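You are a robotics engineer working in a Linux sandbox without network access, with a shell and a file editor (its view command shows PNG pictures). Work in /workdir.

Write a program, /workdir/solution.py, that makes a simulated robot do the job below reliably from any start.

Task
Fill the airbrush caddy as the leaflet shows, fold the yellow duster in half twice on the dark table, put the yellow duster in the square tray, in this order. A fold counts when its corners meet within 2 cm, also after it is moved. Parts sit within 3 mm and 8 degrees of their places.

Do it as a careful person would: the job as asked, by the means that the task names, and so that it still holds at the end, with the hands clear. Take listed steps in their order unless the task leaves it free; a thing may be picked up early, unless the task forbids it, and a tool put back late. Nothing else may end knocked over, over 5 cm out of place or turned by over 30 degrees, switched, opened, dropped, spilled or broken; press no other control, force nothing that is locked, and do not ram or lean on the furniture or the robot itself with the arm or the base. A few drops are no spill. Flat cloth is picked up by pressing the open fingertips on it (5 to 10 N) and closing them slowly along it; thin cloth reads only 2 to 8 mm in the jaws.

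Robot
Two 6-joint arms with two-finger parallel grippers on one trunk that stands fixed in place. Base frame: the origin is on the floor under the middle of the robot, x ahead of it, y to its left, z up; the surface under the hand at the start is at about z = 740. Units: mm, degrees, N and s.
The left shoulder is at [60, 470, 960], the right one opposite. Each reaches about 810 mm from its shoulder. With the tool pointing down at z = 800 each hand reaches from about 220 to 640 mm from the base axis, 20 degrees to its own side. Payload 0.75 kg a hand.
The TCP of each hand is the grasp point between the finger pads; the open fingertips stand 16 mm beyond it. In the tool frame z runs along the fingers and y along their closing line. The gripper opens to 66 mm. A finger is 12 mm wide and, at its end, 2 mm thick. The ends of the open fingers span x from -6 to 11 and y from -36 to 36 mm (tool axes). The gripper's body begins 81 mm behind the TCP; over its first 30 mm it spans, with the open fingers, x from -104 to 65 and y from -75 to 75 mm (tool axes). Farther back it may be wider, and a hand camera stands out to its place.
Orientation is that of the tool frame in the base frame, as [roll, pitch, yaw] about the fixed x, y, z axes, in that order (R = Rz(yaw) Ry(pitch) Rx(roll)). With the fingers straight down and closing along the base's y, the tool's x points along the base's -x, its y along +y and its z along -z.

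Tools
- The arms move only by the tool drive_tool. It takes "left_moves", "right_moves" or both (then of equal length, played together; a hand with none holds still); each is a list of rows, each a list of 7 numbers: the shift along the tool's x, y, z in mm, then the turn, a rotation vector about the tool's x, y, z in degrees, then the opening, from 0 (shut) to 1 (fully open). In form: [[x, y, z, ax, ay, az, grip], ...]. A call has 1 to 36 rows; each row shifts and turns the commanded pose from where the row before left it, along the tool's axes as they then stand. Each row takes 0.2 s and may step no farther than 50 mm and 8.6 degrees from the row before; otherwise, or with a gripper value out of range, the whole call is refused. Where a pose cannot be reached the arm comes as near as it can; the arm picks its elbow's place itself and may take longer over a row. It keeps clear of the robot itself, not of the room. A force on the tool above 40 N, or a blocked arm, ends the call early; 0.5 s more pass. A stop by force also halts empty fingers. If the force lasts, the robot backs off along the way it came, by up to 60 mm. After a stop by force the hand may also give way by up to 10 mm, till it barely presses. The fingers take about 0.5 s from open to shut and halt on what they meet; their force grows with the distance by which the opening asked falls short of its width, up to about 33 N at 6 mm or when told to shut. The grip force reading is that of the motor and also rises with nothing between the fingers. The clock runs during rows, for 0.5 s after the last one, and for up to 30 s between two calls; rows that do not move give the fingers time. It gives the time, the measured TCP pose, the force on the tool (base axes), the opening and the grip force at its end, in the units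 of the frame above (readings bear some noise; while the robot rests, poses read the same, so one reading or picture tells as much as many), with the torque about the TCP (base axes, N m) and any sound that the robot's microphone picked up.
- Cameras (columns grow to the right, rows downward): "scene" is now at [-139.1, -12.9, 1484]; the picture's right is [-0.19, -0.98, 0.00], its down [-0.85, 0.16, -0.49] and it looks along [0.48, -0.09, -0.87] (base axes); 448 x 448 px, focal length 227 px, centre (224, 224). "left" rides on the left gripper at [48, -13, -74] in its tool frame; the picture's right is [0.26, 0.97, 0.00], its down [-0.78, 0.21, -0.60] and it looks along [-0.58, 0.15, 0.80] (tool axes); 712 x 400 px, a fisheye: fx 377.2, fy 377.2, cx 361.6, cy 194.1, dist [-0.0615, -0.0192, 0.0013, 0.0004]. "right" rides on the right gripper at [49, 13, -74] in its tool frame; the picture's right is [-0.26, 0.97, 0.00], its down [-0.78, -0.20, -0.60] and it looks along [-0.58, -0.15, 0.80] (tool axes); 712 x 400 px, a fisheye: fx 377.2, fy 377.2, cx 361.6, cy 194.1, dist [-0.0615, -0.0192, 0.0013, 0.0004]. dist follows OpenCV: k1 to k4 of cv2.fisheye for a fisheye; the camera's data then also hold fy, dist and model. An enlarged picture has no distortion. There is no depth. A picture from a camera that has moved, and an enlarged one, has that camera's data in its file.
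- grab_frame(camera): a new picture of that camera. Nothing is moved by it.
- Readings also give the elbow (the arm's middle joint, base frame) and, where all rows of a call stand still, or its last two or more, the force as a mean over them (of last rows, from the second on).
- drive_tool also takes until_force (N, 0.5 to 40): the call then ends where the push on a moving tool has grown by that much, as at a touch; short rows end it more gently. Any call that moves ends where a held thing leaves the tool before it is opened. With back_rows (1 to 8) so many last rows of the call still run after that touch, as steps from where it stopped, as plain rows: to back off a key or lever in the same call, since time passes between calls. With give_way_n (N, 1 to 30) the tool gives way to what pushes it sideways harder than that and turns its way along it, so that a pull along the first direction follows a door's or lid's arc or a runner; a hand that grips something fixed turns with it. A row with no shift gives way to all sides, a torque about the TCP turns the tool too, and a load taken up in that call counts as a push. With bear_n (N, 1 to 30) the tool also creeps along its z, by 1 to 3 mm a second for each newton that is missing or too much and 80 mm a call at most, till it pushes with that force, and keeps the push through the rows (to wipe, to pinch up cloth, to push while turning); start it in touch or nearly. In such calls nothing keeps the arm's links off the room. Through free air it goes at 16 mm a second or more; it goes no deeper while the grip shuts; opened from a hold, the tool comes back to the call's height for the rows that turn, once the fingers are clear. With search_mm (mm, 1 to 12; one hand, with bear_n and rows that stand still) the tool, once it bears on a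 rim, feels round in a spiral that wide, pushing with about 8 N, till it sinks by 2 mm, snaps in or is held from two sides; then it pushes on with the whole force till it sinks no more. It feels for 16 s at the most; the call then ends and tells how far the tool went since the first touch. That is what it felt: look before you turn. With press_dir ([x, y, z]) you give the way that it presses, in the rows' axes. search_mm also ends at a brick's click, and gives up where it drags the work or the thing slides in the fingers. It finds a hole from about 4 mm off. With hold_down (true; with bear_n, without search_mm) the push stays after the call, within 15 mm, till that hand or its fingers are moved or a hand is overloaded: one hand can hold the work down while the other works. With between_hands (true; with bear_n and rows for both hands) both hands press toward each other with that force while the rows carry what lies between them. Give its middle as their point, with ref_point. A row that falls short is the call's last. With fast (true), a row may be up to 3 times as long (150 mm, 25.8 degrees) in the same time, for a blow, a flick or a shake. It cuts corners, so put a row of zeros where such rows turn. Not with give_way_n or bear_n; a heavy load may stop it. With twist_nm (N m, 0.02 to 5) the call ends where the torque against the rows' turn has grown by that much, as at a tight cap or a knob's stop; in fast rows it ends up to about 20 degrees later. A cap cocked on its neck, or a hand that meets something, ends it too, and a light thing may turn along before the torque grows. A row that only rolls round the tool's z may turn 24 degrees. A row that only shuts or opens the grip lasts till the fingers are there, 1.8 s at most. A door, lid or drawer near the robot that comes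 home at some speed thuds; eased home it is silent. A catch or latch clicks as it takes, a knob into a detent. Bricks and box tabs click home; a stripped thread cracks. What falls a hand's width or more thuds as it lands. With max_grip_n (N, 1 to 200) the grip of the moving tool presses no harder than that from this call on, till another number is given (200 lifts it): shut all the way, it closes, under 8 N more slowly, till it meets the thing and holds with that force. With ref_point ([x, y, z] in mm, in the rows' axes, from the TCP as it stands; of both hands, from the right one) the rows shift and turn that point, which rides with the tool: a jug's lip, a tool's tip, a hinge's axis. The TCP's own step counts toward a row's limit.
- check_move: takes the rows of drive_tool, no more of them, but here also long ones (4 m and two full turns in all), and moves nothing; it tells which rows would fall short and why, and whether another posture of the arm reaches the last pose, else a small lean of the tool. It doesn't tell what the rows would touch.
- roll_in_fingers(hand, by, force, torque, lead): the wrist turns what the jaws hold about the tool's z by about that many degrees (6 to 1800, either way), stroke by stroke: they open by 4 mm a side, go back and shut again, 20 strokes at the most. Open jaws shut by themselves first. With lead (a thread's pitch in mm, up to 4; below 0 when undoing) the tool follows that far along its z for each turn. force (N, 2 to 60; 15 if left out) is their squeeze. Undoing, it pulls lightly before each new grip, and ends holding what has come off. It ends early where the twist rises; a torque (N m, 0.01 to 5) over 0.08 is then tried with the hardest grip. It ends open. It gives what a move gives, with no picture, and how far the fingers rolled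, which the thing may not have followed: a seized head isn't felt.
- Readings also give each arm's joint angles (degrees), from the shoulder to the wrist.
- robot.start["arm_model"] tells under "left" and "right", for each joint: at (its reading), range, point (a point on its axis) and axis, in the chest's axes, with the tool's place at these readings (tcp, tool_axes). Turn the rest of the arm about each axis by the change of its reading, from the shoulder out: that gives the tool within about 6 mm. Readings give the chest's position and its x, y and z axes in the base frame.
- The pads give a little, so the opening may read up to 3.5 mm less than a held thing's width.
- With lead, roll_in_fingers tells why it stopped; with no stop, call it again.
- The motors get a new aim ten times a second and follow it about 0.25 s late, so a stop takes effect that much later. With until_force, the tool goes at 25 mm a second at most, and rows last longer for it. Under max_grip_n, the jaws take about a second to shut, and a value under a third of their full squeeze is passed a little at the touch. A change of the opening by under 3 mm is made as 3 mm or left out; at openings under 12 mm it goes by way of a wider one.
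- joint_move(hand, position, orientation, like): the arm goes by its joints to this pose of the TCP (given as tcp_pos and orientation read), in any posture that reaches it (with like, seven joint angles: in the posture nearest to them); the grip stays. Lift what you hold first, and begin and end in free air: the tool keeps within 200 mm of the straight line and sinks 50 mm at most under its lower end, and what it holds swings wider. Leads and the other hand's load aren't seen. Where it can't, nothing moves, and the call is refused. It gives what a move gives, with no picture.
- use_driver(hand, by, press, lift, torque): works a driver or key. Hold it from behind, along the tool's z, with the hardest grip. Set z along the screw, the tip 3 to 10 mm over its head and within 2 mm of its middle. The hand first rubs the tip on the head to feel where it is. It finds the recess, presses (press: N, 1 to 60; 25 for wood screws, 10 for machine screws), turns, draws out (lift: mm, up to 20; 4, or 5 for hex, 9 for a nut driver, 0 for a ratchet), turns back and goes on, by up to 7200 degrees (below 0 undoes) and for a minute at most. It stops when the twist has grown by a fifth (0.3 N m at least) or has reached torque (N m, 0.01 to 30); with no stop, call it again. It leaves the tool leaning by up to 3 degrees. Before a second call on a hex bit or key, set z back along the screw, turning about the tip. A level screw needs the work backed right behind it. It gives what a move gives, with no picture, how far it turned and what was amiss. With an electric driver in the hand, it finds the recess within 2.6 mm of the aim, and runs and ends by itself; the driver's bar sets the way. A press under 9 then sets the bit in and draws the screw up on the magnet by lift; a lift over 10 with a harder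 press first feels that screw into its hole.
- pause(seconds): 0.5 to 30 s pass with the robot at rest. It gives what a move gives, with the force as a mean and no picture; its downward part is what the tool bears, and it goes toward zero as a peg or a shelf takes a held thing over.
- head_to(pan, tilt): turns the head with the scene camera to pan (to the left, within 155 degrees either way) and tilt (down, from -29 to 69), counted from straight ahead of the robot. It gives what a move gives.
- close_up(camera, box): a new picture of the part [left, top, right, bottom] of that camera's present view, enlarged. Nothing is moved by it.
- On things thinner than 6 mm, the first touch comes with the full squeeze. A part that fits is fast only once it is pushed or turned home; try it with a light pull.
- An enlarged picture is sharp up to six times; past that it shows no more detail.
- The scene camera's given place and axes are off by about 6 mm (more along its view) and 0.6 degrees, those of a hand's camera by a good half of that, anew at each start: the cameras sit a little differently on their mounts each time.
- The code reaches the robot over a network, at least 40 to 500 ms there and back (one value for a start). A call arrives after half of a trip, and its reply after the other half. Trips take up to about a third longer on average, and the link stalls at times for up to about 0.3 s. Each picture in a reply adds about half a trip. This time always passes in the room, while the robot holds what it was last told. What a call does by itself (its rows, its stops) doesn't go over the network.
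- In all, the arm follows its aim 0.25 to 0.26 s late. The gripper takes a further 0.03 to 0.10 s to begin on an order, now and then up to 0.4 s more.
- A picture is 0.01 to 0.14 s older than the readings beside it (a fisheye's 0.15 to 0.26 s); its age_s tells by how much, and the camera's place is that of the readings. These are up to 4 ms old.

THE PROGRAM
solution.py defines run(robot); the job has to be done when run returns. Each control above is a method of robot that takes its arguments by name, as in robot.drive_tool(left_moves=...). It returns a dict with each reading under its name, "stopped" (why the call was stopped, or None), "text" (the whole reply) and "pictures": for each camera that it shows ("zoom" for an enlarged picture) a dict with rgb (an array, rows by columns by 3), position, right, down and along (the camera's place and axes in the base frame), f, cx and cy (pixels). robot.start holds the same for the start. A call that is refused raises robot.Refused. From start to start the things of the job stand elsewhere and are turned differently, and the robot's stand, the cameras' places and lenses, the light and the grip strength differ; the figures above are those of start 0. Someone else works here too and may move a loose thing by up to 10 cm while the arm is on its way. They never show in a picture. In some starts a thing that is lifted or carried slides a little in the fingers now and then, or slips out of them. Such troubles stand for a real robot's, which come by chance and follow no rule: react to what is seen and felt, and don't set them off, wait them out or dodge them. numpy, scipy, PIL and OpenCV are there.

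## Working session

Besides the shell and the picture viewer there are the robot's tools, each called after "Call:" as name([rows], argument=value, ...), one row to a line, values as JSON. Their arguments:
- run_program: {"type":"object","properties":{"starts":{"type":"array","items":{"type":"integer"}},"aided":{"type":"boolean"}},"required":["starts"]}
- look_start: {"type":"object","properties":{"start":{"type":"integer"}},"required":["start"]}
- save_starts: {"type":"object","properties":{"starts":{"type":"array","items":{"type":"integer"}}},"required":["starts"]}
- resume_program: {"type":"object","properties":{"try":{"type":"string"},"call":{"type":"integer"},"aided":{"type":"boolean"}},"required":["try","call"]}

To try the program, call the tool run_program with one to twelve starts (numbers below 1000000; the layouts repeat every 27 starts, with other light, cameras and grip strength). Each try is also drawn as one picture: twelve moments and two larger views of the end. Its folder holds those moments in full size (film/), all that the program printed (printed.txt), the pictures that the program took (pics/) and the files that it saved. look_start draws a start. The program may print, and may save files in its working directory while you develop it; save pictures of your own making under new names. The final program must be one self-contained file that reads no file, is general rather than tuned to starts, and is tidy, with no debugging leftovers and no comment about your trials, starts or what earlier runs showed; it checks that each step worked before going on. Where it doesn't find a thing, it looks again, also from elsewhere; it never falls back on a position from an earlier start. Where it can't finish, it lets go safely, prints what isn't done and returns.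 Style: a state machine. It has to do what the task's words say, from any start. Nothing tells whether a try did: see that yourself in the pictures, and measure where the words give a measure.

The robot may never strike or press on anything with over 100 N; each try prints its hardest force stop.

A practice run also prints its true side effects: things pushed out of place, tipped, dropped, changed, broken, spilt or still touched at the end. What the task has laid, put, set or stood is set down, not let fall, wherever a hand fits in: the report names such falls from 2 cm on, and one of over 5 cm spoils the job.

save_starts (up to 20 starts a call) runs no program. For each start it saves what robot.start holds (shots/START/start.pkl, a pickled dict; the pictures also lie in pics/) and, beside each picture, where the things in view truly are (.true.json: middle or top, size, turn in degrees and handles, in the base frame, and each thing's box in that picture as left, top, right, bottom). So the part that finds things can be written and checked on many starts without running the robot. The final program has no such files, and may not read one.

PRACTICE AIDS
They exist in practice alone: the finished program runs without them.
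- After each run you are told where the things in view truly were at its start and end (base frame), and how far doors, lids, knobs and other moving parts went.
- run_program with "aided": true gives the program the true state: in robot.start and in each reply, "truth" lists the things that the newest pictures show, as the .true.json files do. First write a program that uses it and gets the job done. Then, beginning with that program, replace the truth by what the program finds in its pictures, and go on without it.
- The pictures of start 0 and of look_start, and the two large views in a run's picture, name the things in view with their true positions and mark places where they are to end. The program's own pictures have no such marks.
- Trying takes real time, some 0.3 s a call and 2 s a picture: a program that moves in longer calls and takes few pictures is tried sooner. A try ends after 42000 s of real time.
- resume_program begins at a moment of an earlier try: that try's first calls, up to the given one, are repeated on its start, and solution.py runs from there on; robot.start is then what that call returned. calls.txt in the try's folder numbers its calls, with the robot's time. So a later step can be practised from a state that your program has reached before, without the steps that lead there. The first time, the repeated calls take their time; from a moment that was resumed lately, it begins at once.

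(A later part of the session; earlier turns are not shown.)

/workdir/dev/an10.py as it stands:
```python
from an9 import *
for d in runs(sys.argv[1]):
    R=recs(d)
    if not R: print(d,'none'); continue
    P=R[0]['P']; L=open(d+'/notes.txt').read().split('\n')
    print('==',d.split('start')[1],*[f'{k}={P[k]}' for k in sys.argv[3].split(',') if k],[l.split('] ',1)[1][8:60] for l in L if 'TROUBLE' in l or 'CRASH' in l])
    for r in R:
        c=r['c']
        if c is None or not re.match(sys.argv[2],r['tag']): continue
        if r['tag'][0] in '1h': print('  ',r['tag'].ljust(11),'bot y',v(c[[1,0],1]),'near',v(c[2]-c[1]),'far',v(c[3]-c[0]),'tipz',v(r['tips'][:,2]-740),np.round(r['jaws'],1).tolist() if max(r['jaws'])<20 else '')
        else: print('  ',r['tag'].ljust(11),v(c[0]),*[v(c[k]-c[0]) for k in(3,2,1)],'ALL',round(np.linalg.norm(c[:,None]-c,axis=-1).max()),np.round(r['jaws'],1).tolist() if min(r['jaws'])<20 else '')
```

```bash
cd /workdir/dev; python an10.py 028 '2 (before|held|risen|half down|at 40|laid|opened)|quarter|3 (held|swung|over)|stowed' drop,opening,leans,drag | cut -c1-130 | sed 's/drop=(0, [0-9]*, \([0-9]*\), 0, 0) opening=(0, 35, \([0-9]*\), 0, 44)/drop=\1 open=\2/' | sed 's/  */ /g'
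```

```text
== 1965 drop=12 open=37 leans=(48, -2) drag=40 ['fold_again a pose is out of reach', 'fold_again 
 2 before (536,-156,741) (10,19,4) (-241,-14,0) (-260,2,0) ALL 271 
 2 before (536,-156,741) (10,19,4) (-241,-17,0) (-260,3,0) ALL 271 
 2 held (533,-152,741) (9,18,3) (-245,0,0) (-260,20,0) ALL 269 [2.6, 0.0]
 2 before (533,-152,741) (9,17,3) (-243,-11,0) (-261,10,0) ALL 270 
 2 held (528,-149,741) (4,10,3) (-251,6,0) (-259,26,0) ALL 264 [3.1, 0.0]
 2 before (528,-149,741) (4,10,3) (-251,-10,1) (-261,7,0) ALL 265 
 2 held (524,-154,741) (0,4,3) (-257,12,1) (-257,28,0) ALL 259 [2.0, 0.0]
 2 before (524,-154,741) (0,4,3) (-256,6,0) (-258,24,0) ALL 259 
== 1971 drop=20 open=37 leans=(48, -2) drag=60 ["fold_once the duster's corner is not seen", "fo
== 2009 drop=6 open=37 leans=(48, -2) drag=40 ['fold_again only one layer is in the fingers', 'f
 2 before (632,-152,741) (-6,10,4) (-260,9,2) (-260,-3,0) ALL 260 
 2 held (632,-152,741) (-6,10,4) (-243,5,14) (-256,3,0) ALL 256 [1.9, 0.8]
 2 opened (628,-145,741) (-7,10,4) (-259,-3,2) (-259,-4,0) ALL 259 
 2 before (628,-145,741) (-7,10,4) (-259,-3,2) (-259,-4,0) ALL 259 
 2 held (629,-152,741) (-6,10,4) (-238,3,14) (-254,3,0) ALL 254 [1.9, 2.0]
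 2 opened (626,-153,741) (-8,8,4) (-260,6,1) (-257,3,0) ALL 260 
 2 before (626,-153,741) (-8,8,4) (-260,6,1) (-257,3,0) ALL 260 
 2 held (628,-159,741) (-8,8,4) (-240,14,18) (-239,13,16) ALL 241 [1.9, 3.8]
 2 risen (369,-174,755) (4,15,9) (-10,55,236) (-9,54,233) ALL 243 [1.9, 2.6]
 2 half down (385,-139,741) (31,-4,9) (157,21,114) (157,20,112) ALL 195 [1.9, 2.6]
 2 at 40 (385,-139,741) (31,-4,9) (63,19,49) (64,18,47) ALL 82 [1.9, 2.6]
 2 laid (388,-142,741) (30,-4,8) (42,21,16) (43,19,14) ALL 50 [1.9, 2.6]
 2 opened (387,-142,741) (31,-3,8) (26,22,11) (28,21,3) ALL 36 
 quarter (387,-142,741) (31,-3,8) (26,22,11) (28,21,3) ALL 36 
 3 held (373,-144,742) (29,-2,6) (25,23,11) (27,22,2) ALL 36 [65.5, 7.7]
 3 swung (371,-75,741) (8,-29,8) (31,-20,12) (29,-19,3) ALL 39 [65.5, 3.0]
 3 over tray (439,-192,769) (2,-17,-19) (27,-17,-9) (25,-13,-16) ALL 33 [65.5, 3.0]
 stowed (448,-206,746) (1,-28,4) (26,-27,9) (24,-24,2) ALL 39 
== 2051 drop=12 open=44 leans=(48, -2) drag=60 []
 2 before (629,-161,741) (-6,21,2) (-258,22,2) (-260,3,0) ALL 260 
 2 held (632,-166,741) (-6,21,2) (-235,37,37) (-232,12,19) ALL 241 [1.6, 2.8]
 2 risen (351,-159,753) (9,18,3) (7,70,248) (5,40,231) ALL 258 [1.6, 2.8]
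 2 half down (388,-140,744) (16,30,4) (168,48,117) (167,17,101) ALL 210 [1.6, 2.8]
 2 at 40 (388,-140,744) (16,30,4) (86,47,64) (83,17,47) ALL 117 [1.6, 2.8]
 2 laid (388,-141,744) (16,31,4) (67,47,35) (64,18,19) ALL 89 [1.6, 2.8]
 2 opened (388,-141,749) (16,31,-1) (48,36,14) (48,17,10) ALL 62 
 quarter (388,-141,749) (16,31,-1) (48,36,14) (48,17,10) ALL 62 
 3 held (373,-130,750) (20,27,0) (54,29,9) (48,9,7) ALL 62 [66.0, 3.7]
 3 swung (384,-57,747) (31,-14,1) (42,-46,8) (20,-43,9) ALL 63 [66.0, 3.7]
 3 over tray (428,-254,763) (8,-10,-12) (44,-42,-9) (22,-42,-13) ALL 61 [66.0, 3.7]
 stowed (428,-275,749) (7,-14,-2) (40,-49,5) (20,-47,0) ALL 63 
== 2057 drop=20 open=44 leans=(48, -2) drag=40 []
 2 before (623,-151,741) (-3,21,5) (-256,23,2) (-260,9,0) ALL 260 
 2 held (613,-159,741) (-6,15,4) (-215,33,18) (-217,28,26) ALL 220 [1.8, 2.2]
 2 risen (357,-158,741) (-2,14,12) (-6,51,242) (-7,46,250) ALL 254 [1.7, 2.2]
 2 half down (364,-159,746) (13,8,6) (166,47,101) (166,42,110) ALL 204 [1.7, 2.2]
 2 at 40 (367,-161,745) (13,9,6) (81,49,44) (81,44,52) ALL 106 [1.7, 2.2]
 2 laid (367,-162,745) (13,10,6) (66,52,26) (66,47,34) ALL 88 [1.7, 2.2]
 2 opened (367,-162,745) (13,10,6) (48,53,5) (47,47,4) ALL 72 
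== 2086 drop=6 open=44 leans=(48, -2) drag=60 []
 2 before (582,-163,741) (-6,12,4) (-259,6,2) (-260,-3,0) ALL 260 
 2 held (588,-163,741) (-8,10,4) (-238,11,20) (-239,2,28) ALL 241 [1.9, 2.2]
 2 risen (331,-153,741) (-8,9,16) (-16,40,246) (-14,29,252) ALL 254 [1.9, 2.2]
 2 half down (335,-144,751) (20,8,5) (178,33,93) (179,22,99) ALL 206 [1.9, 2.2]
 2 at 40 (334,-144,750) (22,7,6) (97,32,40) (99,20,46) ALL 111 [1.9, 2.2]
 2 laid (333,-145,750) (22,7,5) (76,33,5) (78,20,10) ALL 83 [1.9, 2.2]
 2 opened (333,-147,750) (21,9,6) (67,33,-3) (68,22,1) ALL 75 
== 2114 drop=12 open=37 leans=(30, -16) drag=40 []
 2 before (620,-103,741) (-6,22,3) (-258,15,2) (-259,-8,0) ALL 259 
 2 held (605,-99,741) (-6,22,3) (-250,16,24) (-224,-9,18) ALL 252 [2.3, 2.2]
 2 risen (356,-94,752) (12,60,-11) (-5,31,239) (-6,9,235) ALL 252 [2.3, 2.2]
 2 half down (371,-83,741) (24,37,0) (158,29,99) (154,1,104) ALL 189 [2.3, 2.2]
 2 at 40 (367,-81,741) (27,35,0) (82,25,33) (69,-4,47) ALL 92 [2.3, 2.2]
 2 laid (366,-81,741) (27,35,0) (70,24,8) (52,-5,17) ALL 74 [2.3, 2.2]
 2 opened (366,-81,741) (27,35,0) (65,27,2) (37,2,2) ALL 70 
== 2145 drop=20 open=37 leans=(30, -16) drag=60 []
 2 before (552,-154,741) (-4,16,3) (-257,17,2) (-260,3,0) ALL 260 
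 2 held (541,-157,741) (-3,17,3) (-231,31,24) (-223,11,25) ALL 234 [2.0, 1.7]
 2 risen (281,-144,753) (50,104,-12) (2,51,221) (-12,25,241) ALL 272 [2.0, 1.7]
 2 half down (321,-150,741) (40,104,0) (161,74,70) (150,29,122) ALL 196 [2.0, 1.7]
 2 at 40 (318,-150,741) (42,105,0) (106,85,13) (62,28,54) ALL 136 [2.0, 1.7]
 2 laid (318,-150,741) (42,105,0) (95,81,5) (45,28,32) ALL 125 [2.0, 1.7]
 2 opened (317,-150,741) (43,105,0) (99,81,2) (30,28,7) ALL 128 
== 2176 drop=6 open=37 leans=(30, -16) drag=40 ['fold_again only one layer is in the fingers', '
 2 before (575,-163,741) (-6,12,3) (-258,9,2) (-260,-2,0) ALL 260 
 2 held (574,-135,741) (-8,12,3) (-245,-20,30) (-256,-14,0) ALL 256 [3.0, 1.7]
 2 opened (568,-134,741) (-7,11,3) (-259,-21,3) (-255,-19,0) ALL 260 
 2 before (568,-134,741) (-7,11,3) (-259,-21,3) (-255,-19,0) ALL 260 
 2 held (569,-121,741) (-8,12,3) (-237,-36,25) (-254,-26,3) ALL 255 [3.6, 1.7]
 2 opened (561,-119,741) (-8,11,3) (-258,-37,0) (-258,-28,0) ALL 261 
 2 before (561,-119,741) (-8,11,3) (-258,-37,0) (-258,-28,0) ALL 261 
 2 held (543,-152,741) (-4,12,3) (-218,1,40) (-215,11,27) ALL 222 [2.3, 2.3]
 2 risen (327,-92,741) (-8,-5,2) (-6,-33,254) (-7,-24,241) ALL 256 [2.3, 2.3]
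 2 half down (323,-98,741) (30,1,13) (168,-3,124) (167,6,112) ALL 209 [2.3, 2.3]
 2 at 40 (322,-98,741) (30,1,13) (86,-15,69) (86,-6,56) ALL 111 [2.3, 2.3]
 2 laid (321,-97,741) (30,-5,10) (67,-19,35) (66,-10,23) ALL 78 [2.3, 2.3]
 2 opened (321,-97,741) (30,-5,9) (40,-18,14) (44,-12,11) ALL 47 
 quarter (321,-97,741) (30,-5,9) (40,-18,14) (44,-12,11) ALL 47 
 3 held (311,-68,741) (28,-13,10) (44,-27,15) (43,-23,14) ALL 54 [66.0, 3.0]
 3 swung (364,-22,741) (-7,-30,10) (-17,-50,15) (-14,-46,11) ALL 55 [66.0, 3.0]
 3 over tray (428,-290,769) (-8,-21,-14) (-12,-43,-10) (-12,-40,-14) ALL 46 [66.0, 3.0]
 stowed (434,-312,745) (-10,-27,10) (-17,-46,13) (-15,-44,9) ALL 51 
== 2205 drop=12 open=44 leans=(30, -16) drag=60 ['fill the fingers do not get round the nozzle po
 2 before (555,-110,741) (-2,19,2) (-254,16,2) (-260,2,0) ALL 260 
 2 held (562,-100,741) (-3,19,2) (-246,-2,20) (-246,-6,20) ALL 247 [2.3, 1.8]
 2 risen (288,-72,741) (-4,-1,5) (-17,-5,240) (-17,-9,240) ALL 241 [2.6, 1.8]
 2 half down (294,-73,741) (24,-16,12) (180,-10,104) (180,-14,104) ALL 208 [2.6, 1.8]
 2 at 40 (294,-73,741) (24,-16,13) (96,-10,46) (96,-14,46) ALL 107 [2.6, 1.8]
 2 laid (294,-73,741) (24,-16,13) (80,-7,21) (80,-11,21) ALL 83 [2.6, 1.8]
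 2 opened (294,-73,741) (24,-16,13) (58,-6,8) (62,-6,5) ALL 62 
== 2237 drop=20 open=44 leans=(30, -16) drag=40 ['fill the large colour cup is not where it was 
 2 before (550,-168,741) (-3,16,3) (-256,17,2) (-261,4,0) ALL 261 
 2 held (546,-171,741) (-3,16,3) (-225,41,28) (-226,20,19) ALL 230 [2.2, 1.8]
 2 risen (295,-155,751) (57,114,-10) (-1,50,221) (-7,34,233) ALL 264 [2.2, 1.5]
 2 half down (309,-155,741) (88,151,1) (162,46,84) (158,29,102) ALL 190 [2.2, 1.5]
 2 at 40 (308,-154,741) (89,149,0) (91,50,27) (78,28,47) ALL 174 [2.4, 1.8]
 2 laid (308,-154,741) (89,150,0) (80,49,10) (64,27,26) ALL 174 [2.4, 1.8]
 2 opened (308,-154,741) (89,150,0) (85,58,2) (44,47,1) ALL 174 
== 2266 drop=6 open=44 leans=(30, -16) drag=60 []
 2 before (574,-168,741) (1,21,3) (-253,12,2) (-260,3,0) ALL 262 
 2 held (585,-150,741) (-2,20,3) (-237,-4,24) (-237,-9,27) ALL 239 [2.0, 2.0]
 2 risen (336,-124,741) (5,10,0) (-30,10,244) (-30,4,246) ALL 249 [2.0, 2.0]
 2 half down (340,-122,742) (13,4,0) (165,8,105) (165,3,107) ALL 197 [2.0, 2.0]
 2 at 40 (340,-122,742) (13,4,0) (85,8,50) (85,2,52) ALL 100 [2.0, 2.0]
 2 laid (340,-122,741) (13,4,1) (64,7,16) (64,1,18) ALL 66 [2.0, 2.0]
 2 opened (342,-127,742) (14,4,0) (58,5,8) (54,2,9) ALL 59 
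 quarter (342,-127,742) (14,4,0) (58,5,8) (54,2,9) ALL 59 
 3 held (333,-125,741) (13,3,1) (59,2,8) (53,-1,10) ALL 60 [65.9, 7.4]
 3 swung (353,-50,742) (6,-13,0) (12,-56,7) (9,-51,8) ALL 58 [65.9, 3.1]
 3 over tray (404,-240,766) (8,-4,-6) (8,-52,-14) (6,-46,-13) ALL 54 [65.9, 3.1]
 stowed (409,-262,749) (8,-4,-3) (5,-60,4) (3,-54,5) ALL 60 
```

```bash
cd /workdir; ls; ls runs | tail -30; cp -r src dev/src_028; cat src/70_cloth.py
```

```text
dev
pics
runs
shots
solution.py
src
start0
026_start1582
026_start1658
026_start3030
026_start3038
026_start3039
026_start3047
027_start1674
027_start1675
027_start1676
027_start1677
027_start1678
027_start1679
027_start1681
027_start1682
027_start1683
027_start1684
027_start1687
027_start1689
028_start1965
028_start1971
028_start2009
028_start2051
028_start2057
028_start2086
028_start2114
028_start2145
028_start2176
028_start2205
028_start2237
028_start2266


# ------------------------------------------------------ handling the duster

TIP = np.array([3.5, 0, Fingers.TIP])       # the middle of the fingertips
P = dict(force=3, gap=(0, 5, 5, 0, 5), shift=0.5, rise=((0, 0), (1.2, 0), (3.5, 6), (0, 0), (6, 0)), most=14, opening=(0, 35, 37, 0, 44), inset=(0, 13, 16, 0, 0), lead=(0, 14, 20, 0, 0), beyond=(0, -4, -1, 0, 0), stretch=4, drop=(0, 12, 12, 0, 0), rows=3, room=36, tow=42, leans=(40, -4), drag=40, stow=1)  # dev
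def judged(under): return under  # dev
def probe(*a): pass  # dev
record, seen, _job, _stage = probe, probe, [0], ['']  # dev


def tips_at(rotation, point):
    """Tool poses that have the fingertips at a point, for a rotation or a stack of them."""
    T = np.tile(np.eye(4), rotation.shape[:-2] + (1, 1))
    T[..., :3, :3], T[..., :3, 3] = rotation, point - rotation @ TIP
    return T


def tips(arm):
    return carry(arm.T, TIP)


def at_height(points, height):
    """Points moved to a height over the table."""
    return points * (1, 1, 0) + Z * (TABLE_Z + height)


class Pinch:
    """One or two hands that hold an edge of the duster. Their fingers close along `ahead`, the way that the
    edge faces; `sides` tells for each hand whether its camera is to the left (1) or to the right (-1) of that.
    Points are rows, one for each hand."""
    LEANS = np.arange(-48, 49, 4.0)

    def __init__(self, world, sides, ahead, leans, layers):
        self.world, self.arms, self.sides, self.ahead = world, list(sides), np.array(list(sides.values())), ahead
        self.attitudes, self.leans, self.layers = None, np.array(leans, float), layers
        self.opening, self.rise, self.inset, self.gap = P['opening'][layers], P['rise'][layers], P['inset'][layers], P['gap'][layers]
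        self.tilt = np.arctan2(self.rise[0], self.opening) / RAD
        self.tab = self.opening - self.gap - 4      # how much of the cloth is in the fingers
        self.onward = Z * 35        # how much farther the hands have to be able to go from a stance

    @property
    def across(self):
        return np.cross(Z, self.ahead)

    @property
    def outward(self):
        return np.outer(self.sides, self.across)

    @property
    def poses(self):
        return np.array([arm.T for arm in self.arms])

    @property
    def points(self):
        return np.array([tips(arm) for arm in self.arms])

    def stance(self, points, tilt=0, play=20):
        """Tool poses with the fingertips at the points: in reach, clear of each other and near to the last ones.
        They may lean sideways, and differ by about `play` from the wished tilt, which puts the wrist ahead."""
        attitudes = np.array(list(itertools.product(self.LEANS, self.LEANS if play else [tilt])))
        rotations = turn(Z * bearing(self.ahead)) @ hinge(Y, attitudes[:, 1]) @ hinge(X, attitudes[:, 0])
        ranked = []
        for index, (arm, point) in enumerate(zip(self.arms, points)):
            poses = tips_at(rotations @ pointing(-90 * self.sides[index]), point)
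            cost = (((attitudes - (self.leans[index], tilt)) / (12, play or 1)) ** 2).sum(1)
            cost += posture_cost(arm, poses) + posture_cost(arm, shifted(poses, self.onward))
            if self.attitudes is not None:
                cost += (((attitudes - self.attitudes[index]) / 20) ** 2).sum(1)
            order, cloud = np.argsort(cost)[:min(150, np.isfinite(cost).sum())], hand_cloud(arm, max(arm.opening, 10))
            if len(order):
                gap = self.world.clearance(shifted(poses[order], Z * 6), cloud, off_walls=8)
                cost[order] += np.maximum(8 - gap, 0) ** 2 / 8
                order = order[gap > 2.5]
            ranked.append([(cost[k], attitudes[k], poses[k], carry(poses[k], cloud)) for k in order])
        for choice in sorted(itertools.product(*ranked), key=lambda choice: sum(option[0] for option in choice))[:3000]:
            _, attitudes, poses, clouds = zip(*choice)
            if len(clouds) == 1 or cKDTree(clouds[0]).query(clouds[1], distance_upper_bound=22)[0].min() > 22:
                self.attitudes = np.array(attitudes)
                return np.array(poses)
        raise Trouble('the hands do not reach the duster')

    def through(self, stances, pace=0.4, opening=None, free=True):
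        """Take the hands through stances, without a halt between them."""
        tip = pose(position=TIP)
        ways = np.array([self.poses, *stances]).swapaxes(0, 1) @ tip
        twists = np.array([list(map(twist_between, way, way[1:])) for way in ways])
        marks = np.r_[0, np.cumsum(np.maximum(norm(twists[..., :3]) / 45, norm(twists[..., 3:]) / 8).max(0) + 0.01)]
        shares = np.interp(eased(int(2 + 1.5 * marks[-1] / pace)) * marks[-1], marks, np.arange(len(marks)))
        legs = np.minimum(shares.astype(int), len(stances) - 1)
        drive({arm: arm.route(np.array([twisted(way[leg], twist[leg] * (share - leg)) for leg, share in zip(legs, shares)]) @ inverse(tip))
               for arm, way, twist in zip(self.arms, ways, twists)}, opening, free)
        note('through', self.attitudes.ravel(), *[np.r_[tips(arm) - way[-1, :3, 3], arm.opening] for arm, way in zip(self.arms, ways)])  # dev

    def way_to(self, start, end, turned=0, play=20):
        """Stances from one set of points to another, whose line and the fingers turn by an angle on the way."""
        count = int(max(norm(end - start).max() / 45, abs(turned) / 12)) + 1
        stances, spokes = [], start - start.mean(0)
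        rest = end - start.mean(0) - spokes @ turn(Z * turned).T
        for share in np.arange(1, count + 1) / count:
            self.ahead = turn(Z * turned / count) @ self.ahead
            stances.append(self.stance(start.mean(0) + spokes @ turn(Z * turned * share).T + rest * share, play=play))
        return stances

    def go(self, *waypoints, turned=0, play=20, pace=0.4):
        """Take the fingertips through sets of points; on the last leg they turn by an angle."""
        stops = [self.points, *waypoints]
        self.through([stance for start, end in zip(stops, waypoints)
                      for stance in self.way_to(start, end, turned * (end is waypoints[-1]), play)], pace)
        self.check_hold()

    def settle(self, points, within=2):
        settle(dict(zip(self.arms, points)), TIP, within, 2, 1)

    def check_hold(self):
        if min(arm.opening for arm in self.arms) < 0.4:
            raise Trouble('the duster is not in the fingers')

    def standing(self, T, point, opening, finger=1):
        """A tool pose, shifted so that the fingertip ahead (1) or behind (-1) stands with its inner edge at a point."""
        side = finger * np.sign(T[:3, 1] @ self.ahead)
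        T = tips_at(T[:3, :3], point - T[:3, 1] * side * opening / 2)
        sole = carry(T, [(x, side * (opening / 2 + y), Fingers.TIP) for x in (-2, 9) for y in (0, 2)])
        return shifted(T, Z * (point[2] - sole[:, 2].min()))

    def footing(self, edges):
        """Tool poses with the open fingers astride points of the edge, the one ahead just outside of it."""
        middles = at_height(edges + self.ahead * (self.gap - self.opening / 2), 2 + self.opening / 2 * np.sin(self.tilt * RAD))
        return np.array([self.standing(T, at_height(edge + self.ahead * self.gap, 0), self.opening)
                         for T, edge in zip(self.stance(middles, self.tilt, 0), edges)])

    def edge_seen(self, arm, edge, outward):
        """Where exactly to take the edge, as the hand camera sees it."""
        edge = at_height(edge, self.layers)
        view = arm.look(frame_at(edge, 40))
        before = edge  # dev
        if self.inset:
            edge = cloth_corner(view, edge + outward * self.inset, self.ahead + outward) - outward * self.inset
        offsets = cloth_rim(view, edge) - edge
        beyond = (offsets @ self.ahead)[abs(offsets @ outward) < 9].max(initial=-99)
        mark(view, 'edge', [before, edge, edge + self.ahead * beyond]); note('edge', arm.name, edge + self.ahead * beyond - before)  # dev
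        if abs(beyond) > 30:
            raise Trouble("the duster's edge is not where it was seen")
        return edge + self.ahead * beyond

    def take(self, points):
        """Pinch the edge at points, or just inside of them where they are corners, and lift it a little."""
        edges = points - self.outward * self.inset
        footing = self.footing(edges)
        for arm, T in zip(self.arms, shifted(footing, self.outward * 14 - footing[:, :3, 2] * 40)):
            travel(self.world, arm, T, arm.WIDEST)
        edges = np.array([self.edge_seen(*each) for each in zip(self.arms, edges, self.outward)])
        over = shifted(self.footing(edges), Z * (8 + self.layers))
        self.through([shifted(over, Z)], 0.3, self.opening)
        for arm, T in zip(self.arms, over):
            arm.settle(T, TIP, tries=0)
        self.settle((over @ np.r_[TIP, 1])[:, :3], 1.2)
        self.leans, self.span = self.attitudes[:, 0], norm(edges[0] - edges[-1])
        probe('before', self.arms[:1], dict(edges=edges))  # dev
        self.scoop(at_height(edges + self.ahead * self.gap, 2 * (self.gap < 0)))
        self.through([shifted(self.poses, Z * 20)], 0.15, 0, False)
        probe('held', self.arms)  # dev
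        self.onward = Z * 5
        self.check_hold()

    def left_behind(self, arm, outward):
        """The share of yellow on the table under a raised corner."""
        patch = at_height(tips(arm) + [self.ahead * ahead + outward * out for ahead in range(16, 31, 2) for out in range(-8, 9, 2)], 2)
        view = arm.look(frame_at(patch.mean(0), 45))
        mark(view, 'under', patch[[0, 8, -9, -1]])  # dev
        return Colours(sample(view.sharp, view.project(patch)) / View.EDGE_WEIGHTS - view.balance).yellowness.mean()

    def pressing(self, arm, poses):
        return arm.route(np.array(poses)) + arm.spring(-Z * P['force'], poses[-1])

    def scoop(self, starts):
        """Press the fingertips down and close them slowly; the one ahead goes the whole way and raises the edge."""
        widths = np.r_[np.linspace(self.opening, 0, int(self.opening / 3.3) + 1), 0, 0]
        tilts = np.clip(np.arctan2(np.interp(widths, (12, self.opening), self.rise[::-1]), np.maximum(widths, 1)) / RAD, self.tilt, max(P['most'], self.tilt)) - self.tilt
        poses = {}
        for arm, start in zip(self.arms, starts):
            # The hand tilts as it shuts, so that both fingertips stay down, as far as the wrist does not come straight.
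            for most in np.linspace(tilts[-1], 0, 6):
                poses[arm] = [self.standing(pose(turn(self.across * min(tilt, most))) @ arm.T, start - self.ahead * (self.opening - max(width, 3)), width)
                              for width, tilt in zip(widths, tilts)]
                if arm.calibration.joints(np.array(poses[arm]))[:, 4].min() > 15:
                    break
            note('tilts', self.tilt, most, arm.calibration.joints(np.array(poses[arm]))[[0, -1]].round().ravel())  # dev
        row = 0
        for _ in range(3):
            drive({arm: np.vstack([arm.route(straight(arm.T, poses[arm][row], count=3)), self.pressing(arm, poses[arm][row:row + 1])])
                   for arm in self.arms}, free=False, max_grip_n=200)
            note('press', *[np.r_[tips(arm) - carry(poses[arm][row], TIP), arm.read('wrist_force')] for arm in self.arms])  # dev
            if not drive({arm: self.pressing(arm, poses[arm][row + 1:]) for arm in self.arms}, widths[row + 1:], False, True):
                break
            row = min(np.argmax(widths < min(arm.opening for arm in self.arms) + 1), len(widths) - 2)
        note('closed', *[np.r_[tips(arm) - carry(poses[arm][-1], TIP), arm.read('wrist_force'), arm.opening, arm.read('grasp_force')] for arm in self.arms])  # dev

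    def over(self, corners, short, height):
        """Where the fingertips are when the held corners are a little short of others, with the edge just taut."""
        points = at_height(corners - self.outward * self.inset - self.ahead * (self.tab + short) + X * P['shift'] * (self.layers == 1), height)
        return points.mean(0) + unit(points - points.mean(0)) * (self.span + P['stretch']) / 2

    def corners_seen(self, corners, within):
        """The corners that lie ahead, as far as the hand cameras see them near to where they were thought to be."""
        corners = at_height(corners, self.layers)
        for index, (arm, outward) in enumerate(zip(self.arms, self.outward)):
            view = arm.look(frame_at(corners[index], 45))
            before = corners[index].copy()  # dev
            with suppress(Trouble):
                corner = cloth_corner(view, corners[index], self.ahead + outward)
                if norm(corner - corners[index]) < within:
                    corners[index] = corner
            mark(view, 'corner', [before, corners[index]]); note('corner', arm.name, corners[index], corners[index] - before)  # dev
        return corners

    def lay_on(self, corners, radius):
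        """Bring the held corners down on the ones that lie ahead, let go and smooth them.
        The layers do not slide on each other: where the corners end is decided as the fold closes."""
        thickness, lead = 4 * self.layers, P['lead'][self.layers]
        corners = self.corners_seen(corners, 60)
        self.go(self.over(corners, radius - self.tab, radius - self.tab + 2), self.over(corners, 90 - lead, thickness + 85), play=12, pace=0.3)
        corners = self.corners_seen(corners, 40)
        if self.layers == 1:
            self.ahead = unit(np.cross(self.sides @ corners, Z))
        self.onward = self.ahead * 24 + Z * 10
        for height in (66, 40):
            goals = self.over(corners, height - lead, thickness + height)
            self.go(goals, play=8, pace=0.12)
            if height > 50:
                self.settle(goals)
            probe(f'at {height}', self.arms[:1], dict(corners=corners, goals=goals))  # dev
        corners = self.corners_seen(corners, 8)
        goals = self.over(corners, 0.4 * (P['drop'][self.layers] - 9) - P['beyond'][self.layers], thickness + P['drop'][self.layers])
        self.go(goals + Z * 3 - self.ahead * 2, play=8, pace=0.15)
        self.settle(goals)
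        probe('laid', self.arms, dict(corners=corners, goals=goals, attitudes=self.attitudes))  # dev
        self.let_go()
        self.leave()

    def let_go(self):
        """Open the finger ahead, so that the edge falls that way."""
        widths = np.linspace(0, 44, P['rows'] + 1)[1:]
        ways = [np.array([shifted(T, (Z * abs(T[2, 1]) + self.ahead * 0.6) * (width - 4) / 2) for width in widths]) for T in self.poses]
        drive({arm: arm.route(way) for arm, way in zip(self.arms, ways)}, widths, False)
        self.onward = Z * 5
        self.through([shifted(self.poses, Z * 18)], 0.2)
        probe('opened', self.arms)  # dev

    def lay_half(self, edge, hang, length, drag):
        """Trail the hanging edge onto its place and lay half of the cloth down behind that."""
        spokes = self.outward * self.span / 2
        self.go(at_height(edge + self.ahead * drag * 0.3 + spokes, hang - 1), at_height(edge - self.ahead * 35 + spokes, hang - 17),
                at_height(edge - self.ahead * (length / 2 + 8) + spokes, hang - length / 2 + 10), pace=0.3)
        probe('half down', (), dict(edge=edge))  # dev

    def slide(self, start, shift):
        """Press the shut fingers on the cloth and draw it over the table."""
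        (arm,), (T,) = self.arms, self.stance(at_height(start, 2 * self.layers)[None])
        travel(self.world, arm, shifted(T, Z * 30), 0)
        arm.move(shifted(T, Z * 6), pace=0.3)
        arm.follow(np.vstack([arm.route(straight(arm.T, T, count=2)), self.pressing(arm, [T, *straight(T, shifted(T, shift), 0.15)])]), free=False)
        self.through([shifted(self.poses, Z * 30)], 0.2, free=False)

    def leave(self):
        up = self.points + Z * 30
        aside = up + Z * 30 + [Y * 70 * arm.side for arm in self.arms]
        self.through(self.way_to(self.points, up, play=8) + self.way_to(up, aside, play=8))


def fold_once(world, left, right):
    """Take the duster up by its near edge, turn it, lay half of it down and the other half on that."""
    near_right, far_right, far_left, near_left = world.duster.corners
    span = (near_right + near_left - far_right - far_left) / 2
    length, width = norm(span), norm(near_left - near_right)
    x = max(world.table_edge + 12 + width / 2, 422)
    edge = np.array([x, np.clip(-160, world.tray.middle[1] + 105 + P['room'], world.board_edge - 8 - length / 2), 0])
    pinch = Pinch(world, {left: -1, right: 1}, unit(span), (20, 4), 1)
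    pinch.take(np.array([near_left, near_right]))

    hang, spokes = length - pinch.tab, np.outer((-1, 1), X) * pinch.span / 2
    start, turned = pinch.points, wrap(-90 - bearing(pinch.ahead))
    high = at_height(edge - Y * 15, hang + 17)
    pinch.go(at_height(start, 110), high - X * 40 + Y * 60 + spokes @ turn(-Z * turned).T, high + spokes, turned=turned)
    probe('turned')  # dev
    pinch.lay_half(edge, hang, length, 15)
    pinch.lay_on(at_height(edge + pinch.outward * width / 2, 1), length / 2)


def fold_again(world, left, right):
    """Take the halved duster up by its near end, lay half of it down and the other half on that."""
    near_right, far_right, far_left, near_left = world.duster.corners
    span = (near_right + near_left - far_right - far_left) / 2
    length, width = norm(span), norm(near_left - near_right)
    pinch = Pinch(world, {left: -1, right: 1}, unit(span), P['leans'], 2)
    pinch.take(np.array([near_left, near_right]))
    pinch.go(at_height(pinch.points - pinch.ahead * 10, 40), play=8, pace=0.25)
    under = pinch.left_behind(right, pinch.outward[1])
    note('under', under); probe('taken'); probe('taken', pinch.arms); under = judged(under)  # dev
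    if under > 0.5:
        pinch.go(at_height(pinch.points + pinch.ahead * 16, 16), play=8, pace=0.25)
        pinch.let_go()
        pinch.leave()
        raise Trouble('only one layer is in the fingers')
    hang, spokes = length - pinch.tab, pinch.outward * pinch.span / 2
    edge = np.array([max(world.table_edge + P['drag'] + 8, 335), np.clip(-60, world.tray.middle[1] + 220, world.board_edge - 105), 0])
    pinch.go(at_height(pinch.points - pinch.ahead * 40, 130), at_height(edge + pinch.ahead * P['drag'] + spokes, hang + 17), pace=0.35)
    probe('risen')  # dev
    pinch.lay_half(edge, hang, length, P['drag'])
    pinch.lay_on(at_height(edge + pinch.outward * width / 2, 2), length / 2)


def stow(world, left, right):
    """Take the folded duster by a fold and draw it into the tray."""
    tray, (near_right, far_right, far_left, near_left) = world.tray, world.duster.corners
    span = (far_right + far_left - near_right - near_left) / 2
    pinch = Pinch(world, {right: -1}, unit(span), (0,), 4)
    pinch.take(world.duster.edge_near((far_right + far_left) / 2, pinch.ahead)[None])
    turned = (bearing(tray.T[:3, 0]) - bearing(span) + 45) % 90 - 135
    spoke, middle = pinch.ahead * (norm(span) / 2 - pinch.tab + 4), world.duster.middle
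    for share in (1, 2, 3):
        pinch.go(at_height(middle + turn(Z * turned * share / 3) @ (spoke + unit(spoke) * (12 + 10 * share)), P['tow'] - 18 + 6 * share)[None], turned=turned / 3, pace=0.25)
    probe('swung')  # dev
    goal = at_height(tray.middle + pinch.ahead * norm(spoke), Tray.FLOOR + 16)[None]
    pinch.go(at_height(goal - pinch.ahead * 40, P['tow']), pace=0.3)
    probe('over tray')  # dev
    pinch.go(goal, play=12, pace=0.25)
    probe('laid', pinch.arms)  # dev
    pinch.let_go()
    pinch.leave()
```

```bash
cd /workdir; cat dev/drv/v.py; cat dev/drv/c11.py; ls runs/028_start1965 runs/028_start2009/ov | head -100
```

```text
LIMIT = 0
def variant(n):
    g = n // 27
    return dict(drop=(0, [6, 12, 20][g % 3], [12, 20, 6][g % 3], 0, 0), opening=[37, 44][g // 3 % 2], leans=[(48, -2), (30, -16)][g // 6 % 2], drag=[40, 60][g % 2])
def limit(n): return 58 if n >= 3000 else 0

def mark(view, tag, points):
    im = view.rgb.copy()
    for k, (u, v) in enumerate(view.project(np.array(points))): cv2.circle(im, (int(np.clip(u, -99, 9999)), int(np.clip(v, -99, 9999))), 5, [(0, 255, 255), (255, 0, 255), (255, 0, 0), (255, 0, 0)][k], 2)
    dump(im, f'{_stage[0]} {tag}')
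def probe(tag, arms=(), extra=None):
    job = _job[0]; tag = f'{_stage[0]} {tag}'
    if not arms: dump(job.head.glance(frame_at(at_height(np.mean([tips(a) for a in job.arms if not a.parked] or [job.world.duster.middle], 0), 60), 170)).rgb, tag)
    for arm in arms: dump(arm.look(frame_at(at_height(tips(arm), 5), 50)).rgb, tag)
    record(job, tag, extra)
def record(job, tag, extra=None):
    tell(_last[0], tag); d = truth_things(_last[0]).get('yellow duster')
    with open('et.pkl', 'ab') as f: pickle.dump(dict(tag=tag, c=d and np.array(d['own_corners']) + getattr(job, 'offset', 0), top=d and d.get('top_z'), tips=np.array([tips(a) for a in job.arms]), T=[a.T for a in job.arms], jaws=[a.opening for a in job.arms], P=dict(P), extra=extra), f)
def seen(job, view):
    d = job.world.duster; tag = {0: 'flat', 1: 'half', 2: 'quarter', None: 'rumpled'}[d.folds]
    if norm(d.middle - job.world.tray.middle) < 80: tag = 'stowed'
    t = truth_things(_last[0]).get('yellow duster')
    if d.folds == 0 and t: job.offset = (d.corners.mean(0) - np.mean(t['own_corners'], 0)) * (1, 1, 0)
    pickle.dump(dict(rgb=view.rgb, f=view.f, centre=view.centre, T=view.T, balance=view.balance), open(f"{tag}_{_state['calls']}.pkl", 'wb'))
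    note('cloth', tag, d.corners[:, :2].ravel(), d.size, d.area, d.whole, 'tray', job.world.tray.middle); record(job, tag); wall(tag)
    dump(job.head.glance(frame_at(d.middle, 150)).rgb, tag); _stage[0] = str((d.folds or 0) + 1)
def two(key, value, k=2):
    v = list(P[key]); v[k] = value; P[key] = tuple(v)
def on_duster(job):
    d = job.world and job.world.duster
    if not d: return []
    hull = cv2.convexHull(np.float32(d.outline[:, :2]))
    return [n for n, p in job.world.parts.items() if cv2.pointPolygonTest(hull, tuple(map(float, p.middle[:2])), True) > -38]
_t0 = time.time(); _n = [0, 0]
Job.review0 = Job.review
Job.review = lambda self: self.review0() if _n[1] else self.see_duster
def _waiting(self):
    late = time.time() - _t0 > _n[1] * 60
    return [n for n in self.PARTS if n not in self.placed and self.failures[n] < 4 and (not late or n in on_duster(self) or any(a.held and a.held.name == n for a in self.arms))]
Job.waiting = property(_waiting)
def run(robot):
    wall('start'); n = int(os.getcwd().split('start')[-1]) if 'start' in os.getcwd() else 0
    for k, v in variant(n).items(): two(k, v) if isinstance(P[k], tuple) and not isinstance(v, tuple) else P.update({k: v})
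    _n[:] = n, limit(n)
    if n >= 3000: Job.see_duster = lambda self: self.finish
    if not P['stow']: Job.stow = lambda self: self.finish
    note('P', str(variant(n))); job = _job[0] = Job(robot)
    quiet(lambda: job.run(job.survey)); wall('end')

def judged(under):
    job = _job[0]; t = truth_things(_last[0]).get('yellow duster')
    if not t: return under
    c = np.array(t['own_corners']); low = np.sort(c[:, 2])[-2] - tips(job.arms[0])[2]; note('JUDGED', under, low)
    return float(low < -16)
runs/028_start1965:
calls.txt
et.pkl
film.png
flat_47.pkl
half_121.pkl
half_144.pkl
half_175.pkl
half_206.pkl
half_237.pkl
jobs
notes.txt
ov
printed.txt
solution.py

runs/028_start2009/ov:
009_001.jpg
009_001.pkl
011_002.jpg
012_003.jpg
014_004.jpg
017_005.jpg
019_006.jpg
021_007.jpg
025_008.jpg
025_009.jpg
027_010.jpg
027_011.jpg
032_012.jpg
034_013.jpg
037_014.jpg
042_015.jpg
042_016.jpg
044_017.jpg
044_018.jpg
056_019.jpg
058_020.jpg
058_021.jpg
058_022.jpg
058_023.jpg
058_024.jpg
058_025.jpg
058_026.jpg
058_027.jpg
058_028.jpg
058_029.jpg
058_030.jpg
058_031.jpg
058_032.jpg
058_033.jpg
058_034.jpg
058_035.jpg
058_036.jpg
058_037.jpg
060_038.jpg
060_039.jpg
060_040.jpg
060_041.jpg
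060_042.jpg
060_043.jpg
060_044.jpg
060_045.jpg
060_046.jpg
060_047.jpg
060_048.jpg
060_049.jpg
060_050.jpg
060_051.jpg
060_052.jpg
060_053.jpg
060_054.jpg
060_055.jpg
060_056.jpg
060_057.jpg
062_058.jpg
064_059.jpg
071_060.jpg
071_061.jpg
073_062.jpg
073_063.jpg
084_064.jpg
092_065.jpg
093_066_c_flat.jpg
095_067.jpg
096_068.jpg
098_069.jpg
100_070.jpg
102_071.jpg
104_072.jpg
106_073.jpg
108_074.jpg
111_075.jpg
113_076.jpg
116_077_c_1_edge.jpg
117_078_c_1_edge.jpg
121_079_c_1_before.jpg
125_080_c_1_held.jpg
126_081_c_1_held.jpg
130_082_c_1_turned.jpg
```

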